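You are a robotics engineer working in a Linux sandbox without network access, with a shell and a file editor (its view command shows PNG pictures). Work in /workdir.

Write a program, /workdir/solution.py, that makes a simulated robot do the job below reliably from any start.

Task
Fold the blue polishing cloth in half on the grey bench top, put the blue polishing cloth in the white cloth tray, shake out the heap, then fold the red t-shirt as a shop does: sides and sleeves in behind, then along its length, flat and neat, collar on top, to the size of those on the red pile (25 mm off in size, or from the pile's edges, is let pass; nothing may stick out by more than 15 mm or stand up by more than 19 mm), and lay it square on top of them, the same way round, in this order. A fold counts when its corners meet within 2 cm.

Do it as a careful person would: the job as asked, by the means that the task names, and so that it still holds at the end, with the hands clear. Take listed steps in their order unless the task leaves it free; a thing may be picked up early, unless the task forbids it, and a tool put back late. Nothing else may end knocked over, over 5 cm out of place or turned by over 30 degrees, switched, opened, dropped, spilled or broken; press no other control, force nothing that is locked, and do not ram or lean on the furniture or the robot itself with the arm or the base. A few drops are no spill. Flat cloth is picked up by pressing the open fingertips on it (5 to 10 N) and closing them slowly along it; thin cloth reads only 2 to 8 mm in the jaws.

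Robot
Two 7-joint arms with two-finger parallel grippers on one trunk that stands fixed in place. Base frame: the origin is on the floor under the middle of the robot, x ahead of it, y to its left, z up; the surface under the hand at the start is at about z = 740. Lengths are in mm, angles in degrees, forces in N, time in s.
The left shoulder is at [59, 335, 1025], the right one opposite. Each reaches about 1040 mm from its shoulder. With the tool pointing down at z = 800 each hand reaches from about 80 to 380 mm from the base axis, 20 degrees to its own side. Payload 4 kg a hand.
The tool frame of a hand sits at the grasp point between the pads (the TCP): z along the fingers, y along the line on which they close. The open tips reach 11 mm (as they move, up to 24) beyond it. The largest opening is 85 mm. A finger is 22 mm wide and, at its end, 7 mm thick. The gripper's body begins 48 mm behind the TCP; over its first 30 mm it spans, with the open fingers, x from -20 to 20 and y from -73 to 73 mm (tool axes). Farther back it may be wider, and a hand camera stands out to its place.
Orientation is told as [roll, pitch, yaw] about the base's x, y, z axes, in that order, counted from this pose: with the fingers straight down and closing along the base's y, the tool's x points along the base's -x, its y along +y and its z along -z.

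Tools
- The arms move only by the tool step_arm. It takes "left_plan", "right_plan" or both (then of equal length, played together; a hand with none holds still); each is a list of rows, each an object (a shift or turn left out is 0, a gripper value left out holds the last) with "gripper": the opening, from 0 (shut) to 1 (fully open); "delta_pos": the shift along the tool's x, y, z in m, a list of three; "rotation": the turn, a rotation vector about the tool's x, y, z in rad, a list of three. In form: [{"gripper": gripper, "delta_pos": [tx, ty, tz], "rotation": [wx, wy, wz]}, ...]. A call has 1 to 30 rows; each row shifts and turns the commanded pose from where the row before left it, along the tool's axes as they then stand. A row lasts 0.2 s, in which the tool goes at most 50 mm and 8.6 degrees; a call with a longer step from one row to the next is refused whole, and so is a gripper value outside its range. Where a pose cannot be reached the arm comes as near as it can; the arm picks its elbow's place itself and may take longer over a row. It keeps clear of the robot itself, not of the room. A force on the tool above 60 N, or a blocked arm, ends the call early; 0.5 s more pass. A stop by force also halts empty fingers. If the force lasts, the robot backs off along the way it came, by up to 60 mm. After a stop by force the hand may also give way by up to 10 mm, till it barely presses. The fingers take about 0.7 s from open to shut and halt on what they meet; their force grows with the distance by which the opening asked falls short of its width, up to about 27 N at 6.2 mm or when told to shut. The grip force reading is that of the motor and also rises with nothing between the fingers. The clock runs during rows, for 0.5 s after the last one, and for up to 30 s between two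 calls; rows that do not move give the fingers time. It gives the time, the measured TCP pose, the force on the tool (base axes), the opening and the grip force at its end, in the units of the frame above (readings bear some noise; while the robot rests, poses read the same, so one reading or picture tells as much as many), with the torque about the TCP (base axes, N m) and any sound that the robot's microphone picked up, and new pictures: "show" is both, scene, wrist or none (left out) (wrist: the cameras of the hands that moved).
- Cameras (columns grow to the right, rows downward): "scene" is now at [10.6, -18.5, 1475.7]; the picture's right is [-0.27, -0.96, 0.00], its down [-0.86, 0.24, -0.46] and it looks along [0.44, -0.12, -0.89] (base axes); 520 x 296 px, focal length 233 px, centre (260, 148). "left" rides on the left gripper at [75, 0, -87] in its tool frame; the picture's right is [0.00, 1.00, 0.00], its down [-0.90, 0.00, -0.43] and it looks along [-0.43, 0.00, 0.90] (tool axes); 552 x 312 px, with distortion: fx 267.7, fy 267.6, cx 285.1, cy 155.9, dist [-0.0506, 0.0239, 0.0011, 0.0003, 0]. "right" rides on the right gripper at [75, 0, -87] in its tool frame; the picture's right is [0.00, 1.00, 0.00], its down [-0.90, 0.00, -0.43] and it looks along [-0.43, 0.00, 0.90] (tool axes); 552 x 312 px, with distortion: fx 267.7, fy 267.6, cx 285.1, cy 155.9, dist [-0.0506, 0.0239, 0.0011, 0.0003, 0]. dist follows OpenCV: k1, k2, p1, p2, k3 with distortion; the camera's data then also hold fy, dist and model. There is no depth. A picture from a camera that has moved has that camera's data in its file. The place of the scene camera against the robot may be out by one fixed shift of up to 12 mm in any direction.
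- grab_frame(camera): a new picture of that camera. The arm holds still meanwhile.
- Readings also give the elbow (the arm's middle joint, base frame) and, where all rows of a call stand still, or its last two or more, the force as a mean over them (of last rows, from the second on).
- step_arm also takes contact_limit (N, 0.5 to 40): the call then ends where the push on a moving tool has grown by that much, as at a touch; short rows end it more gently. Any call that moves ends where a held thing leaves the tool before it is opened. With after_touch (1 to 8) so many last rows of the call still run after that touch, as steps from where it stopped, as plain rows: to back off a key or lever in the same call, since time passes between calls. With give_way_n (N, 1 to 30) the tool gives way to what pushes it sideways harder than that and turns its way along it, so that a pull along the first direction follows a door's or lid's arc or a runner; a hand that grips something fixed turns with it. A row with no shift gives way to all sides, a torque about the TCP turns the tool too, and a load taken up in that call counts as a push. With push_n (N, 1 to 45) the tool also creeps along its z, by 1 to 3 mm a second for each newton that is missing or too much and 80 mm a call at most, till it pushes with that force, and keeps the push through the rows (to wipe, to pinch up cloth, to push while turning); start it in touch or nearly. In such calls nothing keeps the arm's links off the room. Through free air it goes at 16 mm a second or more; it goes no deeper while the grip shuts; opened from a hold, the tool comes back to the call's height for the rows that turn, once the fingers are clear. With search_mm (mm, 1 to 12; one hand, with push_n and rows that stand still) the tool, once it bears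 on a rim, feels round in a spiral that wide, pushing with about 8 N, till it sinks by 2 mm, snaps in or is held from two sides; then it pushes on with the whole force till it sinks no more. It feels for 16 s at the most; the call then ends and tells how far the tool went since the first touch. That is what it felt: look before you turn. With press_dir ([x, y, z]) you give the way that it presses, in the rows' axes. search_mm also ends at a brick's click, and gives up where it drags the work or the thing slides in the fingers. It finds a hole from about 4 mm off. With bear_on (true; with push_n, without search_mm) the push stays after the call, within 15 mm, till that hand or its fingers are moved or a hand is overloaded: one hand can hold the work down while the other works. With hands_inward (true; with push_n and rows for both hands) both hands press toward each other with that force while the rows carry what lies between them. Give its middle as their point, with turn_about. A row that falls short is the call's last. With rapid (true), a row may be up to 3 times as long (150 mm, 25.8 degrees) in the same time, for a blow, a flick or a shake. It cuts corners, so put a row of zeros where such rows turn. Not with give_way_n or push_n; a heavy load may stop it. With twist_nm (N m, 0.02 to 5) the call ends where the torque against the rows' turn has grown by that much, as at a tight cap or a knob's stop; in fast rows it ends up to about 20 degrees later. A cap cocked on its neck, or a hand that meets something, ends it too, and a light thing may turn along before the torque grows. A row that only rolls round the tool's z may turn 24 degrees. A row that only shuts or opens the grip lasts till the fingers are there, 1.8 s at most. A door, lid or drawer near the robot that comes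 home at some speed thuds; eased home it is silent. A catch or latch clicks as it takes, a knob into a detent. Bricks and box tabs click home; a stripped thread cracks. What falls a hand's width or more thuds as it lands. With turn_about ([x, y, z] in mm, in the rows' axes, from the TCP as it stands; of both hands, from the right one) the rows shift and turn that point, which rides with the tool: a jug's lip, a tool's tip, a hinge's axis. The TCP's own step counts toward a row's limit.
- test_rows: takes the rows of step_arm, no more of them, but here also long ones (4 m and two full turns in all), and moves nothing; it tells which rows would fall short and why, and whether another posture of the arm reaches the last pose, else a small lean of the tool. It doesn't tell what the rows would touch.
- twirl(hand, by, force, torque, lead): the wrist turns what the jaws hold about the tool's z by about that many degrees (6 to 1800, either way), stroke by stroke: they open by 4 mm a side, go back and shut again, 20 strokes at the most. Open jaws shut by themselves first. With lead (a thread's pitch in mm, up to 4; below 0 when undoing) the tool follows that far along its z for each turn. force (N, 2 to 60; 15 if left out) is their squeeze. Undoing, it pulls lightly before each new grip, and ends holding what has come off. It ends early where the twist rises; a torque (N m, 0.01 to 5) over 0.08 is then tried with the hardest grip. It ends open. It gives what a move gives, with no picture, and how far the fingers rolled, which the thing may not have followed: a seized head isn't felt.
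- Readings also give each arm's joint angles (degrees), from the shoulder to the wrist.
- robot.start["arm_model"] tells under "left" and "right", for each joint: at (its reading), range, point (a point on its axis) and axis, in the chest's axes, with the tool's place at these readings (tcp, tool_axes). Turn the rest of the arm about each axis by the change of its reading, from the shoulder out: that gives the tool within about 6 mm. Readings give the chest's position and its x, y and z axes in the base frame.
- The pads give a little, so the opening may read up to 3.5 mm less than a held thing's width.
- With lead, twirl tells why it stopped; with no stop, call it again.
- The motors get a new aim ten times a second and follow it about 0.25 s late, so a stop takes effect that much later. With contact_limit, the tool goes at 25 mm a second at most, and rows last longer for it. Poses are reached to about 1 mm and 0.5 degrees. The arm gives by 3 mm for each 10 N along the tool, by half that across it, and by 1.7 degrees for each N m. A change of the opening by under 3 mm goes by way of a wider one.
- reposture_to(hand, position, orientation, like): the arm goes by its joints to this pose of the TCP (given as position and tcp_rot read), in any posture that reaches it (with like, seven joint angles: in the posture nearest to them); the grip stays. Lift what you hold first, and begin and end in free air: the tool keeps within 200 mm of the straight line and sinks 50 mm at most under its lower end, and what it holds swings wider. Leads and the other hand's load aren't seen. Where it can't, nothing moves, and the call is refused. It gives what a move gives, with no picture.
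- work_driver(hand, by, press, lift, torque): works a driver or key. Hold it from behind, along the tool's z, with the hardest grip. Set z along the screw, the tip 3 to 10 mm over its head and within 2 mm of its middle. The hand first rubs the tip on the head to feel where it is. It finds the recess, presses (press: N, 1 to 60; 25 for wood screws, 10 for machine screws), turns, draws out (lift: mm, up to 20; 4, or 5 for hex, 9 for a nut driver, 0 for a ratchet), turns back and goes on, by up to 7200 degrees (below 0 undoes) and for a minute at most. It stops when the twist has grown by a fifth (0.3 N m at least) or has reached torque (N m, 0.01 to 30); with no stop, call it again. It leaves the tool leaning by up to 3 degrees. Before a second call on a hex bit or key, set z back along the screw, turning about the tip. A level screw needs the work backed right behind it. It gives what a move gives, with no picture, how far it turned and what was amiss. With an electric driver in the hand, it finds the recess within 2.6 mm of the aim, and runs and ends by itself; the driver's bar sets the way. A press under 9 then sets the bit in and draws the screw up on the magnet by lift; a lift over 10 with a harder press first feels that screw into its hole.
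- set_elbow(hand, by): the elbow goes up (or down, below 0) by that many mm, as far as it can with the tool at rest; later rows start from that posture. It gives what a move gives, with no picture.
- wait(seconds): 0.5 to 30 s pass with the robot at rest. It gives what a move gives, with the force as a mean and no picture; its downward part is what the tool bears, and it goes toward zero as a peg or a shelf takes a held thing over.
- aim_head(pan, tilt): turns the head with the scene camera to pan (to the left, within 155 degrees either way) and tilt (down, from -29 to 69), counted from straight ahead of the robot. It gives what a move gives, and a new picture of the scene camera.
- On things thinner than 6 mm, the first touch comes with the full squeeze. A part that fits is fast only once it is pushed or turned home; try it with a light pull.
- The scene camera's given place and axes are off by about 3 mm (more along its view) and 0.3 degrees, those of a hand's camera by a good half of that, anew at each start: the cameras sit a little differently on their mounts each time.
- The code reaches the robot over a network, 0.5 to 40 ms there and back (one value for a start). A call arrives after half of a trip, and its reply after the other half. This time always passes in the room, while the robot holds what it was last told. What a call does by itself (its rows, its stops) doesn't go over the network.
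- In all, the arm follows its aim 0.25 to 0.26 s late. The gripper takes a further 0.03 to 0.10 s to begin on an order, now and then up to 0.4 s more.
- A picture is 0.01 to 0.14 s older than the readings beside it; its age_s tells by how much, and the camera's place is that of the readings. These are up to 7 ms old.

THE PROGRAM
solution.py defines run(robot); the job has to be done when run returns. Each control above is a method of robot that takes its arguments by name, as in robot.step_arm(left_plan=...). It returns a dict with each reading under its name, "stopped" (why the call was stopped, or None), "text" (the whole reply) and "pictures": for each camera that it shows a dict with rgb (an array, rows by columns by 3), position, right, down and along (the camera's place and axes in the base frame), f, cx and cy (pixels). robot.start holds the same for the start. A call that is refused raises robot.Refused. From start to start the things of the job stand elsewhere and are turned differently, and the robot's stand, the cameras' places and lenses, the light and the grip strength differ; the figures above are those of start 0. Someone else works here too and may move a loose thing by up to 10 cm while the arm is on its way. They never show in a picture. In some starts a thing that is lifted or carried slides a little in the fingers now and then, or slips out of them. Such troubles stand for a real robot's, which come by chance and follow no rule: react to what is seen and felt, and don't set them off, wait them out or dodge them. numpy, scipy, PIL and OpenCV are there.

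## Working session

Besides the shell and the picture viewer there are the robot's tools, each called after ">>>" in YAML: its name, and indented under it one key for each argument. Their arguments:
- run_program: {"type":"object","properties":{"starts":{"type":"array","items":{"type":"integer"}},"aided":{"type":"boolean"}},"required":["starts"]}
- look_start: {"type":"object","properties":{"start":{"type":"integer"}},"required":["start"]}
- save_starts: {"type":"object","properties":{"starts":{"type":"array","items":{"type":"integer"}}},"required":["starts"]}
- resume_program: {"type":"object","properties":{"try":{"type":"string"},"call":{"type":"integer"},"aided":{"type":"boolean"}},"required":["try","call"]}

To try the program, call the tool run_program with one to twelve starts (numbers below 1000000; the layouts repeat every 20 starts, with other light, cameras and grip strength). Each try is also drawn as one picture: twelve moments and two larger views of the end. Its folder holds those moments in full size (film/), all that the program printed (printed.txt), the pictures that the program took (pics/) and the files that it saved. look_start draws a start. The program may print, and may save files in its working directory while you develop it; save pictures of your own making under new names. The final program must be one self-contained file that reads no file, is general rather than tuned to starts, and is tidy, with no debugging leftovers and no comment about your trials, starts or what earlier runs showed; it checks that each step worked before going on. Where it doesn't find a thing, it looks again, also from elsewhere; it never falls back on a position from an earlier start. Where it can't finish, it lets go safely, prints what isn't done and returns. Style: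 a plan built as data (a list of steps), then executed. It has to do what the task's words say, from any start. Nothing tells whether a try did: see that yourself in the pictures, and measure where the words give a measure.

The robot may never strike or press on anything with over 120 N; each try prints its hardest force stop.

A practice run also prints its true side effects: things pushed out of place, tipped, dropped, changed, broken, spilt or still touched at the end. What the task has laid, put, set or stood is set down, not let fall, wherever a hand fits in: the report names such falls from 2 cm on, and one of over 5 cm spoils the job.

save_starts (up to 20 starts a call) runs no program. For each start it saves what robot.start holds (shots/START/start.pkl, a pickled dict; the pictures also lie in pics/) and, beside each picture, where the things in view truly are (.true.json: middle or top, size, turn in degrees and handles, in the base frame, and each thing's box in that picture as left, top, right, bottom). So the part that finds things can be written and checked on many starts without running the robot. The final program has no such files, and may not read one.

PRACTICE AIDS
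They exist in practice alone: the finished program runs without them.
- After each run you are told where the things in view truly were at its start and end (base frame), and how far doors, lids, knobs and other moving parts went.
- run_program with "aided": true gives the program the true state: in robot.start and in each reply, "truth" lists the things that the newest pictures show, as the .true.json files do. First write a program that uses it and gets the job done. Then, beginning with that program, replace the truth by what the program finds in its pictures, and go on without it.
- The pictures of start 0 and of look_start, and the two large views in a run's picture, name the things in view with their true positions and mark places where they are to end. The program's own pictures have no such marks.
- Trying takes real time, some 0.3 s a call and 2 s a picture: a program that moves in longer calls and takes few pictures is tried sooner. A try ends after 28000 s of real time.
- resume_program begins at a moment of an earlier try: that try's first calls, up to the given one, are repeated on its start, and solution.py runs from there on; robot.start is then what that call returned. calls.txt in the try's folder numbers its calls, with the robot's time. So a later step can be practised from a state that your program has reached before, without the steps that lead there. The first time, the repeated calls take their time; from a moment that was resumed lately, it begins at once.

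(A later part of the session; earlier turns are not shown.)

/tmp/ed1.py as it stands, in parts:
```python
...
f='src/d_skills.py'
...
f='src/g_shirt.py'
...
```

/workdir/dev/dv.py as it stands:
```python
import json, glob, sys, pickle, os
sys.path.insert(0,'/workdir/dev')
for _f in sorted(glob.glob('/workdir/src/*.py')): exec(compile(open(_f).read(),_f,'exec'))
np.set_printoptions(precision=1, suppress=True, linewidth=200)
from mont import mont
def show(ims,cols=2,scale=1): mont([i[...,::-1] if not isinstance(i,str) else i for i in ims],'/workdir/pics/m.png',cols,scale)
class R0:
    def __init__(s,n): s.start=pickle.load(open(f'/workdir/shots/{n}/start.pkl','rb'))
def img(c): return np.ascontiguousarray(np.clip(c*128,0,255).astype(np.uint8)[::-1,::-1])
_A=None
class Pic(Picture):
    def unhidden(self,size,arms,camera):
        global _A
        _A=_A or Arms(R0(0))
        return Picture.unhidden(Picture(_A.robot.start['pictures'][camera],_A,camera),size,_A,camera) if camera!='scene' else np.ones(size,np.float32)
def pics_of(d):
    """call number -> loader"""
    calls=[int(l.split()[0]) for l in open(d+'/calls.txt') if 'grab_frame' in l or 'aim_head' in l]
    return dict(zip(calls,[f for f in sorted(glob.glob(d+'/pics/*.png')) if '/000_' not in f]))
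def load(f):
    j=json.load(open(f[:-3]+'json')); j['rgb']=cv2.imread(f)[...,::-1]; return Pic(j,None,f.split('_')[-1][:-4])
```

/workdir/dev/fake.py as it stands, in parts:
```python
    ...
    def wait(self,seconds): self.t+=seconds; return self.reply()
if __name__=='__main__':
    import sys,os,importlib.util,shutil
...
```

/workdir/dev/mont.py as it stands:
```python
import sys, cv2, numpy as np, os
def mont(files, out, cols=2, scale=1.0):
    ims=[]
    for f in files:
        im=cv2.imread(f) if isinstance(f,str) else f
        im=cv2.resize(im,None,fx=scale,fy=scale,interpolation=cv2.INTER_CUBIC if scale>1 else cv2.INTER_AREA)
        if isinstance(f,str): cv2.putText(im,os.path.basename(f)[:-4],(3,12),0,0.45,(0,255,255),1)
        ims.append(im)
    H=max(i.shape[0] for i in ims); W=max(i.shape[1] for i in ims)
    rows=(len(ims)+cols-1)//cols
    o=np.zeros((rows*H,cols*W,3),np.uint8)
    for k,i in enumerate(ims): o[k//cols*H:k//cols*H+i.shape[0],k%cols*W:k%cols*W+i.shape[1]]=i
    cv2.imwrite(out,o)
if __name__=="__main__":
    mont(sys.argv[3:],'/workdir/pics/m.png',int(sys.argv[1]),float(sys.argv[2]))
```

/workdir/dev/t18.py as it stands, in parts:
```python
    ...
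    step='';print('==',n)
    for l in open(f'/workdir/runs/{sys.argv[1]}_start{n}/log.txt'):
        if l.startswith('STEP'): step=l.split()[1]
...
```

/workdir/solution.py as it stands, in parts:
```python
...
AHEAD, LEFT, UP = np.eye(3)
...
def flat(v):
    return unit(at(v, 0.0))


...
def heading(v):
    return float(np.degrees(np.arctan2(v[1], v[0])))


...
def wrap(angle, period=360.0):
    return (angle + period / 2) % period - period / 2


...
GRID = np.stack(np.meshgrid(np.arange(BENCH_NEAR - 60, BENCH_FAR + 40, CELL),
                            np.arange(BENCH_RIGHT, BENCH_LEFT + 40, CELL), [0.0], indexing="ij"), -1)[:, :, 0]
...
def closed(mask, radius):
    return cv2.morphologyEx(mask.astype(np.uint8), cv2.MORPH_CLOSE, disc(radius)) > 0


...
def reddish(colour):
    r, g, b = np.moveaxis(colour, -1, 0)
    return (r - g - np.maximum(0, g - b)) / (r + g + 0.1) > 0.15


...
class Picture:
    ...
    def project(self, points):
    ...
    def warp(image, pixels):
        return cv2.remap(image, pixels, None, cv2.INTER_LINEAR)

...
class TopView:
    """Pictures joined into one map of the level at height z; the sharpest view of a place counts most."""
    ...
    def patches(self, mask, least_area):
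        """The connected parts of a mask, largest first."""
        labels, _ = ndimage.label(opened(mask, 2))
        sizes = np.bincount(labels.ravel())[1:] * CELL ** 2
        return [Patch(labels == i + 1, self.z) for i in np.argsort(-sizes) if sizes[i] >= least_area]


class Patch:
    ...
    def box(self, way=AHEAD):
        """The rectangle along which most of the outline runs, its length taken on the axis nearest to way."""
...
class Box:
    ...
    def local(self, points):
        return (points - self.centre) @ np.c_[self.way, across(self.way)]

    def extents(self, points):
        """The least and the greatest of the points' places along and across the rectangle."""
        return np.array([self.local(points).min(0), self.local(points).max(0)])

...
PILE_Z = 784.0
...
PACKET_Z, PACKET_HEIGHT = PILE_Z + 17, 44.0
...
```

>>> run_program:
  starts: [156,157,158,159,160,161,162,163,164,165,166,167]
  aided: false

```text
start 156: the program ran to its end; ended at 1277 s after 502 calls; force stops 0; side effects: none; picture: runs/029_start156/film.png
truly, at the start (base frame, mm): blue polishing cloth middle [722.0, 288.0, 741.0], its own corners [[594.0, 419.0, 742.0], [589.0, 169.0, 741.0], [842.0, 162.0, 741.0], [846.0, 412.0, 741.0]], 100% lying open; grey bench top top [598.0, -165.0, 740.0], turned -90.0 degrees; white cloth tray top [451.0, 261.0, 744.0], turned -88.0 degrees; red t-shirt middle [462.0, -157.0, 794.0], its own corners (two of the hem, then the upper outer ends) [[380.0, -118.0, 742.0], [405.0, -136.0, 742.0], [374.0, -205.0, 766.0], [385.0, -198.0, 741.0]], the middle of its top edge [492.0, -167.0, 827.0], 10% lying open; white cloth tray middle [451.0, 261.0, 752.0], turned -88.0 degrees
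truly, at the end (base frame, mm): blue polishing cloth middle [453.0, 264.0, 746.0], its own corners [[512.0, 392.0, 745.0], [513.0, 142.0, 745.0], [516.0, 144.0, 747.0], [504.0, 392.0, 747.0]], 53% lying open; grey bench top top [598.0, -165.0, 740.0], turned -90.0 degrees; white cloth tray top [452.0, 264.0, 744.0], turned -88.0 degrees; red t-shirt middle [473.0, -580.0, 798.0], its own corners (two of the hem, then the upper outer ends) [[619.0, -493.0, 789.0], [596.0, -590.0, 796.0], [574.0, -550.0, 795.0], [544.0, -551.0, 795.0]], the middle of its top edge [648.0, -564.0, 789.0], 28% lying open; white cloth tray middle [452.0, 264.0, 752.0], turned -88.0 degrees
Done after 49 s: find the cloth, the tray and the pile.
Done after 80 s: fold the blue cloth in half.
Done after 180 s: put the blue cloth in the tray.
Done after 219 s: slide the tray aside to make room.
Done after 418 s: shake out the heap.
Could not lay the t-shirt flat and face up: the left hand holds nothing.
Done after 959 s: shake out the heap.
Done after 1015 s: lay the t-shirt flat and face up.
Done after 1062 s: fold its sides and sleeves in behind.
Done after 1065 s: see that it is as wide as the pile.
Done after 1118 s: fold it along its length and lay it on the pile.
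The t-shirt is 13 mm off the pile's edges, 13 off in size and juts by 9.
Done after 1230 s: pat it flat and see that it lies neat and square.
Done after 1277 s: slide the tray back to its place.
The job is done.

start 157: the program ran to its end; ended at 1063 s after 385 calls; force stops 0; side effects: none; picture: runs/029_start157/film.png
truly, at the start (base frame, mm): blue polishing cloth middle [722.0, 288.0, 741.0], its own corners [[594.0, 419.0, 742.0], [589.0, 169.0, 741.0], [842.0, 162.0, 741.0], [846.0, 412.0, 741.0]], 100% lying open; white cloth tray top [415.0, 282.0, 744.0], turned -109.0 degrees; red t-shirt middle [462.0, -157.0, 794.0], its own corners (two of the hem, then the upper outer ends) [[380.0, -118.0, 742.0], [405.0, -136.0, 742.0], [374.0, -205.0, 766.0], [385.0, -198.0, 741.0]], the middle of its top edge [492.0, -167.0, 827.0], 10% lying open; white cloth tray middle [415.0, 282.0, 752.0], turned -109.0 degrees
truly, at the end (base frame, mm): blue polishing cloth middle [418.0, 289.0, 746.0], its own corners [[516.0, 392.0, 745.0], [436.0, 156.0, 745.0], [435.0, 155.0, 746.0], [510.0, 391.0, 747.0]], 54% lying open; grey bench top top [598.0, -165.0, 740.0], turned -90.0 degrees; white cloth tray top [416.0, 286.0, 744.0], turned -109.0 degrees; red t-shirt middle [501.0, -617.0, 798.0], its own corners (two of the hem, then the upper outer ends) [[624.0, -557.0, 789.0], [634.0, -642.0, 797.0], [597.0, -577.0, 801.0], [569.0, -610.0, 793.0]], the middle of its top edge [673.0, -614.0, 789.0], 28% lying open; white cloth tray middle [416.0, 286.0, 752.0], turned -109.0 degrees
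Done after 53 s: find the cloth, the tray and the pile.
Done after 82 s: fold the blue cloth in half.
Done after 186 s: put the blue cloth in the tray.
Done after 222 s: slide the tray aside to make room.
Done after 366 s: shake out the heap.
Done after 422 s: lay the t-shirt flat and face up.
Done after 467 s: fold its sides and sleeves in behind.
Done after 469 s: see that it is as wide as the pile.
Done after 525 s: fold it along its length and lay it on the pile.
Could not pat it flat and see that it lies neat and square: it is 20 mm off the pile's edges, 28 off in size and juts by 7.
Done after 736 s: shake out the heap.
Done after 802 s: lay the t-shirt flat and face up.
Done after 844 s: fold its sides and sleeves in behind.
Done after 847 s: see that it is as wide as the pile.
Done after 903 s: fold it along its length and lay it on the pile.
The t-shirt is 12 mm off the pile's edges, 9 off in size and juts by 8.
Done after 1014 s: pat it flat and see that it lies neat and square.
Done after 1063 s: slide the tray back to its place.
The job is done.

start 158: the program ran to its end; ended at 637 s after 260 calls; force stops 0; side effects: none; picture: runs/029_start158/film.png
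truly, at the start (base frame, mm): blue polishing cloth middle [722.0, 288.0, 741.0], its own corners [[594.0, 419.0, 742.0], [589.0, 169.0, 741.0], [842.0, 162.0, 741.0], [846.0, 412.0, 741.0]], 100% lying open; grey bench top top [598.0, -165.0, 740.0], turned -90.0 degrees; white cloth tray top [364.0, 271.0, 744.0], turned -84.0 degrees; red t-shirt middle [477.0, -154.0, 794.0], its own corners (two of the hem, then the upper outer ends) [[560.0, -193.0, 742.0], [535.0, -175.0, 742.0], [566.0, -105.0, 766.0], [555.0, -113.0, 741.0]], the middle of its top edge [448.0, -144.0, 827.0], 10% lying open; white cloth tray middle [364.0, 271.0, 752.0], turned -84.0 degrees
truly, at the end (base frame, mm): blue polishing cloth middle [363.0, 274.0, 746.0], its own corners [[408.0, 409.0, 745.0], [437.0, 160.0, 745.0], [437.0, 161.0, 747.0], [402.0, 406.0, 747.0]], 53% lying open; grey bench top top [598.0, -165.0, 740.0], turned -90.0 degrees; white cloth tray top [362.0, 271.0, 744.0], turned -84.0 degrees; red t-shirt middle [412.0, -537.0, 799.0], its own corners (two of the hem, then the upper outer ends) [[550.0, -459.0, 794.0], [549.0, -584.0, 794.0], [503.0, -532.0, 797.0], [486.0, -510.0, 793.0]], the middle of its top edge [592.0, -530.0, 789.0], 29% lying open; white cloth tray middle [362.0, 271.0, 752.0], turned -84.0 degrees
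Done after 18 s: find the cloth, the tray and the pile.
Done after 49 s: fold the blue cloth in half.
Done after 95 s: put the blue cloth in the tray.
Done after 128 s: slide the tray aside to make room.
Done after 346 s: shake out the heap.
Done after 405 s: lay the t-shirt flat and face up.
Done after 452 s: fold its sides and sleeves in behind.
Done after 455 s: see that it is as wide as the pile.
Done after 518 s: fold it along its length and lay it on the pile.
The t-shirt is 10 mm off the pile's edges, 17 off in size and juts by 6.
Done after 583 s: pat it flat and see that it lies neat and square.
Done after 637 s: slide the tray back to its place.
The job is done.

start 159: the program ran to its end; ended at 1108 s after 425 calls; force stops 0; side effects: none; picture: runs/029_start159/film.png
truly, at the start (base frame, mm): blue polishing cloth middle [722.0, 288.0, 741.0], its own corners [[594.0, 419.0, 742.0], [589.0, 169.0, 741.0], [842.0, 162.0, 741.0], [846.0, 412.0, 741.0]], 100% lying open; grey bench top top [598.0, -165.0, 740.0], turned -90.0 degrees; white cloth tray top [463.0, 231.0, 744.0], turned -92.0 degrees; red t-shirt middle [462.0, -133.0, 784.0], its own corners (two of the hem, then the upper outer ends) [[368.0, -140.0, 743.0], [472.0, -114.0, 742.0], [381.0, -258.0, 752.0], [393.0, -73.0, 741.0]], the middle of its top edge [571.0, -164.0, 744.0], 12% lying open; white cloth tray middle [463.0, 231.0, 752.0], turned -92.0 degrees
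truly, at the end (base frame, mm): blue polishing cloth middle [461.0, 235.0, 746.0], its own corners [[524.0, 361.0, 745.0], [516.0, 111.0, 745.0], [519.0, 113.0, 746.0], [518.0, 361.0, 747.0]], 53% lying open; grey bench top top [598.0, -165.0, 740.0], turned -90.0 degrees; white cloth tray top [465.0, 234.0, 744.0], turned -92.0 degrees; red t-shirt middle [488.0, -535.0, 799.0], its own corners (two of the hem, then the upper outer ends) [[572.0, -405.0, 792.0], [620.0, -546.0, 795.0], [580.0, -497.0, 803.0], [547.0, -502.0, 795.0]], the middle of its top edge [660.0, -505.0, 789.0], 29% lying open; white cloth tray middle [465.0, 234.0, 752.0], turned -92.0 degrees; folded red t-shirt middle [497.0, -529.0, 777.0], turned -73.0 degrees
Done after 27 s: find the cloth, the tray and the pile.
Done after 56 s: fold the blue cloth in half.
Done after 111 s: put the blue cloth in the tray.
Done after 149 s: slide the tray aside to make room.
Done after 359 s: shake out the heap.
Done after 418 s: lay the t-shirt flat and face up.
Done after 464 s: fold its sides and sleeves in behind.
Done after 473 s: see that it is as wide as the pile.
Done after 529 s: fold it along its length and lay it on the pile.
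Could not pat it flat and see that it lies neat and square: it is 28 mm off the pile's edges, 29 off in size and juts by 16.
Done after 812 s: shake out the heap.
Done after 878 s: lay the t-shirt flat and face up.
Done after 924 s: fold its sides and sleeves in behind.
Done after 927 s: see that it is as wide as the pile.
Done after 971 s: fold it along its length and lay it on the pile.
The t-shirt is 14 mm off the pile's edges, 22 off in size and juts by 9.
Done after 1045 s: pat it flat and see that it lies neat and square.
Done after 1108 s: slide the tray back to its place.
The job is done.

start 160: the program ran to its end; ended at 1637 s after 598 calls; force stops 0; side effects: none; picture: runs/029_start160/film.png
truly, at the start (base frame, mm): blue polishing cloth middle [722.0, 288.0, 741.0], its own corners [[594.0, 419.0, 742.0], [589.0, 169.0, 741.0], [842.0, 162.0, 741.0], [846.0, 412.0, 741.0]], 100% lying open; grey bench top top [598.0, -165.0, 740.0], turned -90.0 degrees; white cloth tray top [427.0, 221.0, 744.0], turned -101.0 degrees; red t-shirt middle [462.0, -133.0, 784.0], its own corners (two of the hem, then the upper outer ends) [[368.0, -140.0, 743.0], [472.0, -114.0, 742.0], [381.0, -258.0, 752.0], [393.0, -73.0, 741.0]], the middle of its top edge [571.0, -164.0, 744.0], 12% lying open; white cloth tray middle [427.0, 221.0, 752.0], turned -101.0 degrees
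truly, at the end (base frame, mm): blue polishing cloth middle [420.0, 226.0, 746.0], its own corners [[502.0, 343.0, 745.0], [459.0, 97.0, 745.0], [456.0, 95.0, 747.0], [496.0, 340.0, 747.0]], 54% lying open; grey bench top top [598.0, -165.0, 740.0], turned -90.0 degrees; white cloth tray top [425.0, 224.0, 744.0], turned -100.0 degrees; red t-shirt middle [431.0, -567.0, 798.0], its own corners (two of the hem, then the upper outer ends) [[599.0, -506.0, 797.0], [566.0, -626.0, 798.0], [527.0, -569.0, 801.0], [519.0, -577.0, 792.0]], the middle of its top edge [592.0, -617.0, 789.0], 28% lying open; white cloth tray middle [425.0, 224.0, 752.0], turned -100.0 degrees
Done after 52 s: find the cloth, the tray and the pile.
Done after 82 s: fold the blue cloth in half.
Done after 183 s: put the blue cloth in the tray.
Done after 222 s: slide the tray aside to make room.
Done after 369 s: shake out the heap.
Could not lay the t-shirt flat and face up: the t-shirt does not come to lie flat.
Could not shake out the heap: the robot stopped (stopped in row 22 (left hand): the held thing left the tool; the commanded pose is now the measured one).
Could not shake out the heap: the left hand holds nothing.
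Done after 878 s: shake out the heap.
Done after 936 s: lay the t-shirt flat and face up.
Done after 982 s: fold its sides and sleeves in behind.
Done after 985 s: see that it is as wide as the pile.
Done after 1041 s: fold it along its length and lay it on the pile.
Could not pat it flat and see that it lies neat and square: it is 21 mm off the pile's edges, 31 off in size and juts by 10.
Done after 1285 s: shake out the heap.
Done after 1354 s: lay the t-shirt flat and face up.
Done after 1400 s: fold its sides and sleeves in behind.
Done after 1404 s: see that it is as wide as the pile.
Done after 1458 s: fold it along its length and lay it on the pile.
The t-shirt is 17 mm off the pile's edges, 25 off in size and juts by 13.
Done after 1587 s: pat it flat and see that it lies neat and square.
Done after 1637 s: slide the tray back to its place.
The job is done.

start 161: the program ran to its end; ended at 552 s after 224 calls; force stops 0; side effects: none; picture: runs/029_start161/film.png
truly, at the start (base frame, mm): blue polishing cloth middle [722.0, 288.0, 741.0], its own corners [[594.0, 419.0, 742.0], [589.0, 169.0, 741.0], [842.0, 162.0, 741.0], [846.0, 412.0, 741.0]], 100% lying open; grey bench top top [598.0, -165.0, 740.0], turned -90.0 degrees; white cloth tray top [368.0, 218.0, 744.0], turned -76.0 degrees; red t-shirt middle [462.0, -133.0, 784.0], its own corners (two of the hem, then the upper outer ends) [[368.0, -140.0, 743.0], [472.0, -114.0, 742.0], [381.0, -258.0, 752.0], [393.0, -73.0, 741.0]], the middle of its top edge [571.0, -164.0, 744.0], 12% lying open; white cloth tray middle [368.0, 218.0, 752.0], turned -76.0 degrees
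truly, at the end (base frame, mm): blue polishing cloth middle [368.0, 222.0, 746.0], its own corners [[395.0, 363.0, 745.0], [459.0, 121.0, 745.0], [455.0, 118.0, 747.0], [389.0, 358.0, 747.0]], 54% lying open; grey bench top top [598.0, -165.0, 740.0], turned -90.0 degrees; white cloth tray top [370.0, 221.0, 744.0], turned -76.0 degrees; red t-shirt middle [482.0, -529.0, 799.0], its own corners (two of the hem, then the upper outer ends) [[608.0, -453.0, 790.0], [622.0, -523.0, 799.0], [561.0, -455.0, 809.0], [523.0, -505.0, 797.0]], the middle of its top edge [643.0, -513.0, 789.0], 27% lying open; white cloth tray middle [370.0, 221.0, 752.0], turned -76.0 degrees; folded red t-shirt middle [494.0, -524.0, 777.0], turned -77.0 degrees
Done after 19 s: find the cloth, the tray and the pile.
Done after 47 s: fold the blue cloth in half.
Done after 100 s: put the blue cloth in the tray.
Done after 131 s: slide the tray aside to make room.
Done after 216 s: shake out the heap.
Done after 275 s: lay the t-shirt flat and face up.
Done after 325 s: fold its sides and sleeves in behind.
Done after 328 s: see that it is as wide as the pile.
Done after 385 s: fold it along its length and lay it on the pile.
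The t-shirt is 11 mm off the pile's edges, 9 off in size and juts by 7.
Done after 499 s: pat it flat and see that it lies neat and square.
Done after 552 s: slide the tray back to its place.
The job is done.

start 162: the program ran to its end; ended at 601 s after 239 calls; force stops 0; side effects: none; picture: runs/029_start162/film.png
truly, at the start (base frame, mm): blue polishing cloth middle [722.0, 288.0, 741.0], its own corners [[594.0, 419.0, 742.0], [589.0, 169.0, 741.0], [842.0, 162.0, 741.0], [846.0, 412.0, 741.0]], 100% lying open; grey bench top top [598.0, -165.0, 740.0], turned -90.0 degrees; white cloth tray top [421.0, 247.0, 744.0], turned -107.0 degrees; red t-shirt middle [477.0, -154.0, 794.0], its own corners (two of the hem, then the upper outer ends) [[560.0, -193.0, 742.0], [535.0, -175.0, 742.0], [566.0, -105.0, 766.0], [555.0, -113.0, 741.0]], the middle of its top edge [448.0, -144.0, 827.0], 10% lying open; white cloth tray middle [421.0, 247.0, 752.0], turned -107.0 degrees
truly, at the end (base frame, mm): blue polishing cloth middle [421.0, 251.0, 746.0], its own corners [[518.0, 355.0, 745.0], [444.0, 116.0, 745.0], [442.0, 118.0, 747.0], [510.0, 355.0, 747.0]], 54% lying open; grey bench top top [598.0, -165.0, 740.0], turned -90.0 degrees; white cloth tray top [421.0, 249.0, 744.0], turned -107.0 degrees; red t-shirt middle [511.0, -534.0, 799.0], its own corners (two of the hem, then the upper outer ends) [[675.0, -480.0, 789.0], [637.0, -606.0, 798.0], [587.0, -548.0, 799.0], [588.0, -529.0, 793.0]], the middle of its top edge [677.0, -581.0, 789.0], 29% lying open; white cloth tray middle [421.0, 249.0, 752.0], turned -107.0 degrees; folded red t-shirt middle [521.0, -539.0, 777.0], turned -101.0 degrees
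Done after 20 s: find the cloth, the tray and the pile.
Done after 48 s: fold the blue cloth in half.
Done after 97 s: put the blue cloth in the tray.
Done after 129 s: slide the tray aside to make room.
Done after 249 s: shake out the heap.
Done after 311 s: lay the t-shirt flat and face up.
Done after 357 s: fold its sides and sleeves in behind.
Done after 360 s: see that it is as wide as the pile.
Done after 417 s: fold it along its length and lay it on the pile.
The t-shirt is 13 mm off the pile's edges, 21 off in size and juts by 10.
Done after 544 s: pat it flat and see that it lies neat and square.
Done after 601 s: slide the tray back to its place.
The job is done.

start 163: the program ran to its end; ended at 1538 s after 596 calls; force stops 0; side effects: none; picture: runs/029_start163/film.png
truly, at the start (base frame, mm): blue polishing cloth middle [722.0, 288.0, 741.0], its own corners [[594.0, 419.0, 742.0], [589.0, 170.0, 741.0], [842.0, 163.0, 741.0], [846.0, 412.0, 741.0]], 100% lying open; grey bench top top [598.0, -165.0, 740.0], turned -90.0 degrees; white cloth tray top [418.0, 247.0, 744.0], turned -80.0 degrees; red t-shirt middle [462.0, -132.0, 784.0], its own corners (two of the hem, then the upper outer ends) [[368.0, -140.0, 743.0], [472.0, -114.0, 742.0], [381.0, -258.0, 752.0], [393.0, -73.0, 741.0]], the middle of its top edge [571.0, -164.0, 744.0], 12% lying open; white cloth tray middle [418.0, 247.0, 752.0], turned -80.0 degrees
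truly, at the end (base frame, mm): blue polishing cloth middle [413.0, 253.0, 746.0], its own corners [[453.0, 388.0, 745.0], [489.0, 141.0, 745.0], [490.0, 142.0, 747.0], [448.0, 387.0, 747.0]], 54% lying open; grey bench top top [598.0, -165.0, 740.0], turned -90.0 degrees; white cloth tray top [416.0, 252.0, 744.0], turned -81.0 degrees; red t-shirt middle [454.0, -591.0, 798.0], its own corners (two of the hem, then the upper outer ends) [[601.0, -541.0, 794.0], [578.0, -638.0, 794.0], [558.0, -577.0, 801.0], [516.0, -579.0, 792.0]], the middle of its top edge [628.0, -634.0, 789.0], 28% lying open; white cloth tray middle [416.0, 252.0, 752.0], turned -81.0 degrees
Done after 28 s: find the cloth, the tray and the pile.
Done after 62 s: fold the blue cloth in half.
Done after 116 s: put the blue cloth in the tray.
Done after 156 s: slide the tray aside to make room.
Done after 241 s: shake out the heap.
Done after 297 s: lay the t-shirt flat and face up.
Done after 346 s: fold its sides and sleeves in behind.
Done after 350 s: see that it is as wide as the pile.
Done after 410 s: fold it along its length and lay it on the pile.
Could not pat it flat and see that it lies neat and square: it is 22 mm off the pile's edges, 29 off in size and juts by 16.
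Done after 716 s: shake out the heap.
Could not lay the t-shirt flat and face up: the t-shirt does not come to lie flat.
Done after 1196 s: shake out the heap.
Done after 1255 s: lay the t-shirt flat and face up.
Done after 1302 s: fold its sides and sleeves in behind.
Done after 1307 s: see that it is as wide as the pile.
Done after 1361 s: fold it along its length and lay it on the pile.
The t-shirt is 19 mm off the pile's edges, 17 off in size and juts by 10.
Done after 1490 s: pat it flat and see that it lies neat and square.
Done after 1538 s: slide the tray back to its place.
The job is done.

start 164: the program ran to its end; ended at 1700 s after 706 calls; force stops 0; side effects: none; picture: runs/029_start164/film.png
truly, at the start (base frame, mm): blue polishing cloth middle [722.0, 288.0, 741.0], its own corners [[594.0, 419.0, 742.0], [589.0, 169.0, 741.0], [842.0, 162.0, 741.0], [846.0, 412.0, 741.0]], 100% lying open; grey bench top top [598.0, -165.0, 740.0], turned -90.0 degrees; white cloth tray top [350.0, 286.0, 744.0], turned -81.0 degrees; red t-shirt middle [462.0, -157.0, 794.0], its own corners (two of the hem, then the upper outer ends) [[380.0, -118.0, 742.0], [405.0, -136.0, 742.0], [374.0, -205.0, 766.0], [385.0, -198.0, 741.0]], the middle of its top edge [492.0, -167.0, 827.0], 10% lying open; white cloth tray middle [350.0, 286.0, 752.0], turned -81.0 degrees
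truly, at the end (base frame, mm): blue polishing cloth middle [348.0, 291.0, 746.0], its own corners [[385.0, 428.0, 745.0], [428.0, 182.0, 745.0], [428.0, 181.0, 747.0], [382.0, 424.0, 747.0]], 53% lying open; grey bench top top [598.0, -165.0, 740.0], turned -90.0 degrees; white cloth tray top [349.0, 290.0, 744.0], turned -81.0 degrees; red t-shirt middle [500.0, -598.0, 798.0], its own corners (two of the hem, then the upper outer ends) [[607.0, -515.0, 802.0], [630.0, -605.0, 796.0], [604.0, -581.0, 802.0], [565.0, -587.0, 792.0]], the middle of its top edge [671.0, -578.0, 789.0], 29% lying open; white cloth tray middle [349.0, 290.0, 752.0], turned -81.0 degrees
Done after 18 s: find the cloth, the tray and the pile.
Done after 47 s: fold the blue cloth in half.
Done after 97 s: put the blue cloth in the tray.
Done after 129 s: slide the tray aside to make room.
Done after 1378 s: shake out the heap.
Done after 1441 s: lay the t-shirt flat and face up.
Done after 1488 s: fold its sides and sleeves in behind.
Done after 1490 s: see that it is as wide as the pile.
Done after 1543 s: fold it along its length and lay it on the pile.
Could not pat it flat and see that it lies neat and square: it is 15 mm off the pile's edges, 26 off in size and juts by 11.
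Not done: pat it flat and see that it lies neat and square

start 165: the program ran to its end; ended at 711 s after 254 calls; force stops 0; side effects: none; picture: runs/029_start165/film.png
truly, at the start (base frame, mm): blue polishing cloth middle [722.0, 288.0, 741.0], its own corners [[594.0, 419.0, 742.0], [589.0, 169.0, 741.0], [842.0, 162.0, 741.0], [846.0, 412.0, 741.0]], 100% lying open; white cloth tray top [354.0, 212.0, 744.0], turned -93.0 degrees; red t-shirt middle [462.0, -133.0, 784.0], its own corners (two of the hem, then the upper outer ends) [[368.0, -140.0, 743.0], [472.0, -114.0, 742.0], [381.0, -258.0, 752.0], [393.0, -73.0, 741.0]], the middle of its top edge [571.0, -164.0, 744.0], 12% lying open; white cloth tray middle [354.0, 212.0, 752.0], turned -93.0 degrees
truly, at the end (base frame, mm): blue polishing cloth middle [348.0, 212.0, 746.0], its own corners [[413.0, 338.0, 745.0], [402.0, 89.0, 745.0], [402.0, 88.0, 747.0], [407.0, 337.0, 747.0]], 53% lying open; grey bench top top [598.0, -165.0, 740.0], turned -90.0 degrees; white cloth tray top [353.0, 212.0, 744.0], turned -93.0 degrees; red t-shirt middle [483.0, -582.0, 798.0], its own corners (two of the hem, then the upper outer ends) [[578.0, -482.0, 789.0], [633.0, -591.0, 796.0], [571.0, -532.0, 804.0], [538.0, -548.0, 796.0]], the middle of its top edge [654.0, -541.0, 789.0], 28% lying open; white cloth tray middle [353.0, 212.0, 752.0], turned -93.0 degrees
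Done after 50 s: find the cloth, the tray and the pile.
Done after 78 s: fold the blue cloth in half.
Done after 180 s: put the blue cloth in the tray.
Done after 219 s: slide the tray aside to make room.
Done after 365 s: shake out the heap.
Done after 424 s: lay the t-shirt flat and face up.
Done after 471 s: fold its sides and sleeves in behind.
Done after 481 s: see that it is as wide as the pile.
Done after 534 s: fold it along its length and lay it on the pile.
The t-shirt is 13 mm off the pile's edges, 17 off in size and juts by 11.
Done after 656 s: pat it flat and see that it lies neat and square.
Done after 711 s: slide the tray back to its place.
The job is done.

start 166: the program ran to its end; ended at 617 s after 252 calls; force stops 0; side effects: none; picture: runs/029_start166/film.png
truly, at the start (base frame, mm): blue polishing cloth middle [722.0, 288.0, 741.0], its own corners [[594.0, 419.0, 742.0], [589.0, 169.0, 741.0], [842.0, 162.0, 741.0], [846.0, 412.0, 741.0]], 100% lying open; grey bench top top [598.0, -165.0, 740.0], turned -90.0 degrees; white cloth tray top [439.0, 267.0, 744.0], turned -94.0 degrees; red t-shirt middle [478.0, -178.0, 784.0], its own corners (two of the hem, then the upper outer ends) [[572.0, -170.0, 743.0], [468.0, -196.0, 742.0], [559.0, -53.0, 752.0], [547.0, -237.0, 741.0]], the middle of its top edge [369.0, -146.0, 744.0], 12% lying open; white cloth tray middle [439.0, 267.0, 752.0], turned -94.0 degrees
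truly, at the end (base frame, mm): blue polishing cloth middle [436.0, 272.0, 746.0], its own corners [[506.0, 395.0, 745.0], [487.0, 146.0, 745.0], [488.0, 147.0, 746.0], [498.0, 396.0, 747.0]], 54% lying open; grey bench top top [598.0, -165.0, 740.0], turned -90.0 degrees; white cloth tray top [438.0, 268.0, 744.0], turned -94.0 degrees; red t-shirt middle [450.0, -609.0, 798.0], its own corners (two of the hem, then the upper outer ends) [[601.0, -518.0, 789.0], [597.0, -618.0, 797.0], [537.0, -563.0, 804.0], [506.0, -605.0, 796.0]], the middle of its top edge [615.0, -591.0, 789.0], 28% lying open; white cloth tray middle [438.0, 268.0, 752.0], turned -94.0 degrees
Done after 24 s: find the cloth, the tray and the pile.
Done after 54 s: fold the blue cloth in half.
Done after 102 s: put the blue cloth in the tray.
Done after 142 s: slide the tray aside to make room.
Could not shake out the heap: the robot stopped (stopped in row 1 (right hand): the held thing left the tool; the commanded pose is now the measured one).
Done after 279 s: shake out the heap.
Done after 340 s: lay the t-shirt flat and face up.
Done after 385 s: fold its sides and sleeves in behind.
Done after 393 s: see that it is as wide as the pile.
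Done after 448 s: fold it along its length and lay it on the pile.
The t-shirt is 12 mm off the pile's edges, 24 off in size and juts by 9.
Done after 555 s: pat it flat and see that it lies neat and square.
Done after 617 s: slide the tray back to its place.
The job is done.

start 167: the program ran to its end; ended at 748 s after 313 calls; force stops 0; side effects: none; picture: runs/029_start167/film.png
truly, at the start (base frame, mm): blue polishing cloth middle [722.0, 288.0, 741.0], its own corners [[594.0, 419.0, 742.0], [589.0, 170.0, 741.0], [842.0, 163.0, 741.0], [846.0, 412.0, 741.0]], 100% lying open; grey bench top top [598.0, -165.0, 740.0], turned -90.0 degrees; white cloth tray top [414.0, 218.0, 744.0], turned -70.0 degrees; red t-shirt middle [478.0, -178.0, 784.0], its own corners (two of the hem, then the upper outer ends) [[572.0, -170.0, 743.0], [468.0, -196.0, 742.0], [559.0, -52.0, 752.0], [547.0, -237.0, 741.0]], the middle of its top edge [369.0, -146.0, 744.0], 12% lying open; white cloth tray middle [414.0, 218.0, 752.0], turned -70.0 degrees
truly, at the end (base frame, mm): blue polishing cloth middle [407.0, 226.0, 746.0], its own corners [[418.0, 367.0, 745.0], [507.0, 134.0, 745.0], [506.0, 133.0, 746.0], [414.0, 363.0, 747.0]], 54% lying open; grey bench top top [598.0, -165.0, 740.0], turned -90.0 degrees; white cloth tray top [413.0, 223.0, 744.0], turned -70.0 degrees; red t-shirt middle [468.0, -530.0, 798.0], its own corners (two of the hem, then the upper outer ends) [[612.0, -523.0, 790.0], [558.0, -628.0, 796.0], [571.0, -567.0, 790.0], [529.0, -542.0, 793.0]], the middle of its top edge [627.0, -580.0, 789.0], 30% lying open; white cloth tray middle [413.0, 223.0, 752.0], turned -70.0 degrees
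Done after 18 s: find the cloth, the tray and the pile.
Done after 43 s: fold the blue cloth in half.
Done after 93 s: put the blue cloth in the tray.
Done after 124 s: slide the tray aside to make room.
Done after 312 s: shake out the heap.
Could not lay the t-shirt flat and face up: the t-shirt does not come to lie flat.
Done after 463 s: shake out the heap.
Done after 522 s: lay the t-shirt flat and face up.
Done after 567 s: fold its sides and sleeves in behind.
Done after 569 s: see that it is as wide as the pile.
Done after 613 s: fold it along its length and lay it on the pile.
The t-shirt is 16 mm off the pile's edges, 21 off in size and juts by 8.
Done after 681 s: pat it flat and see that it lies neat and square.
Done after 748 s: slide the tray back to its place.
The job is done.
```

```bash
cd /workdir && cp solution.py solution_029.py && cat > dev/pv2.py <<'E'
"""packets of clean runs: pv2.py run starts..."""
from dv import *
import re
def info(d):
    P=pics_of(d); T={int(l.split()[0]):float(l.split()[1]) for l in open(d+'/calls.txt') if l[0].isdigit()}
    return P,T
def top(f,z,near=None):
    v=TopView([load(f)],z)
    c=[(p,GRID[p.mask&(v.light>1.1)]) for p in v.patches(closed(v.red,8),45000) if p.centre[1]<-400]
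    return (v,)+max(c,key=lambda f:len(f[1]))
if __name__=='__main__':
  ims=[]
  for n in sys.argv[2:]:
    d=f'/workdir/runs/{sys.argv[1]}_start{n}'; P,T=info(d)
    ts=[float(m) for m in re.findall(r'Done after (\d+) s: fold it along',open(d+'/printed.txt').read())]
    for k,t in enumerate(ts):
        last=k==len(ts)-1
        if os.environ.get('K')=='last' and not last or os.environ.get('K')=='redo' and last: continue
        R=[c for c in P if 'right' in P[c]]
        a=[c for c in R if T[c]<t][-1]; b=[c for c in R if T[c]>t][0]
        v0,p0,pr=top(P[a],PILE_Z); pile=p0.box(flat(p0.centre-pr.mean(0))); e0=pile.extents(p0.edge)
        v,p,pr=top(P[b],PACKET_Z); off=pile.extents(p.edge)-e0; box=p.box(pile.way)
        L=[c for c in P if 'left' in P[c]]
        s=[c for c in L if b<c<b+9] ; s=s[0] if s and last and 'job is done' in open(d+'/printed.txt').read() else [c for c in L if c<b][-1]
        pic=load(P[s]); aa,z=np.meshgrid(np.arange(-200,200,400/350),np.arange(865,770,-.5))
        Q=pile.centre*(1,1,0)+aa[...,None]*pile.way+z[...,None]*UP
        col=pic.warp(pic.colour,pic.project(Q)); red=reddish(col); h=z[:,0][np.argmax(red.sum(1)>=5)]
        side=np.clip(col*160,0,255).astype(np.uint8)[:190,:350].copy(); side[10::20,::6]=(0,255,0)
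        own=np.ptp(box.local(p.edge),axis=0)
        print(n,k,'pile',e0[1]-e0[0],f'box {pile.length:.0f}x{pile.width:.0f}','off',off.T.ravel().round(),'size',(off[1]-off[0]).round(),f'packet box {box.length:.0f}x{box.width:.0f} own extents',own.round(),f'turn {wrap(heading(box.way)-heading(pile.way)):.1f} side {pile.local(box.centre)[1]:.0f} top {h}')
        u,w=(538-pile.centre[1])/2,(1026-pile.centre[0])/2; sc=1.7
        M=cv2.getRotationMatrix2D((u,w),-heading(pile.way),sc); M[:,2]+=(175-u,205-w)
        im=cv2.warpAffine(img(v.colour*1.45),M,(350,410),flags=cv2.INTER_CUBIC)
        cv2.rectangle(im,(int(175-68.5*sc),int(205-95*sc)),(int(175+68.5*sc),int(205+85*sc)),(0,255,0),1)
        cv2.putText(im,f'{n} #{k+1}',(3,14),0,0.5,(255,255,0),1)
        ims.append(np.vstack([im,side]))
  show(ims,int(os.environ.get('C',4)))
E
cd dev && K=last python pv2.py 029 156 157 158 159 160 161 162 163 164 165 166 167
```

```text
156 0 pile [356.5 279.9] box 342x275 off [ -0.  11. -13.   0.] size [11. 13.] packet box 348x280 own extents [368. 293.] turn -0.5 side -6 top 822.0
157 1 pile [353.4 277.8] box 338x273 off [  3.   6. -12.  -3.] size [3. 9.] packet box 342x274 own extents [357. 287.] turn -0.5 side -4 top 818.0
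158 0 pile [354.6 277.9] box 341x274 off [-6.  9. -7. 10.] size [15. 17.] packet box 347x283 own extents [367. 295.] turn 1.1 side 1 top 823.0
159 1 pile [359.4 281.3] box 344x277 off [-2.  2. -8. 14.] size [ 5. 22.] packet box 349x288 own extents [365. 302.] turn 1.3 side -0 top 821.0
160 1 pile [353.  277.3] box 339x273 off [ -7.  -5. -17.   8.] size [ 2. 25.] packet box 341x279 own extents [355. 302.] turn -0.0 side -3 top 819.5
161 0 pile [359.2 280.7] box 344x276 off [ -5.   4. -11.  -4.] size [9. 7.] packet box 345x274 own extents [370. 286.] turn -0.8 side -4 top 825.0
162 0 pile [354.6 278.7] box 341x274 off [-4.  5. -8. 13.] size [ 8. 21.] packet box 343x286 own extents [363. 299.] turn 0.1 side 0 top 821.5
163 1 pile [355.8 279.4] box 341x274 off [ -3.   7. -19.  -2.] size [10. 17.] packet box 348x279 own extents [364. 295.] turn -2.6 side -8 top 828.0
164 0 pile [355.  279.6] box 341x275 off [  2.  11. -15.  12.] size [ 9. 26.] packet box 344x285 own extents [364. 306.] turn 0.1 side 0 top 824.0
165 0 pile [356.2 278.4] box 341x274 off [ -9.  -0. -13.   4.] size [ 9. 17.] packet box 349x279 own extents [366. 295.] turn -0.3 side -6 top 821.5
166 0 pile [353.  277.7] box 338x273 off [ -5.  -1. -12.  12.] size [ 4. 24.] packet box 335x284 own extents [353. 302.] turn 1.6 side -2 top 821.5
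167 0 pile [356.  278.8] box 342x275 off [-9.  8. -5. 16.] size [17. 21.] packet box 348x291 own extents [371. 302.] turn 0.7 side 8 top 820.5
```

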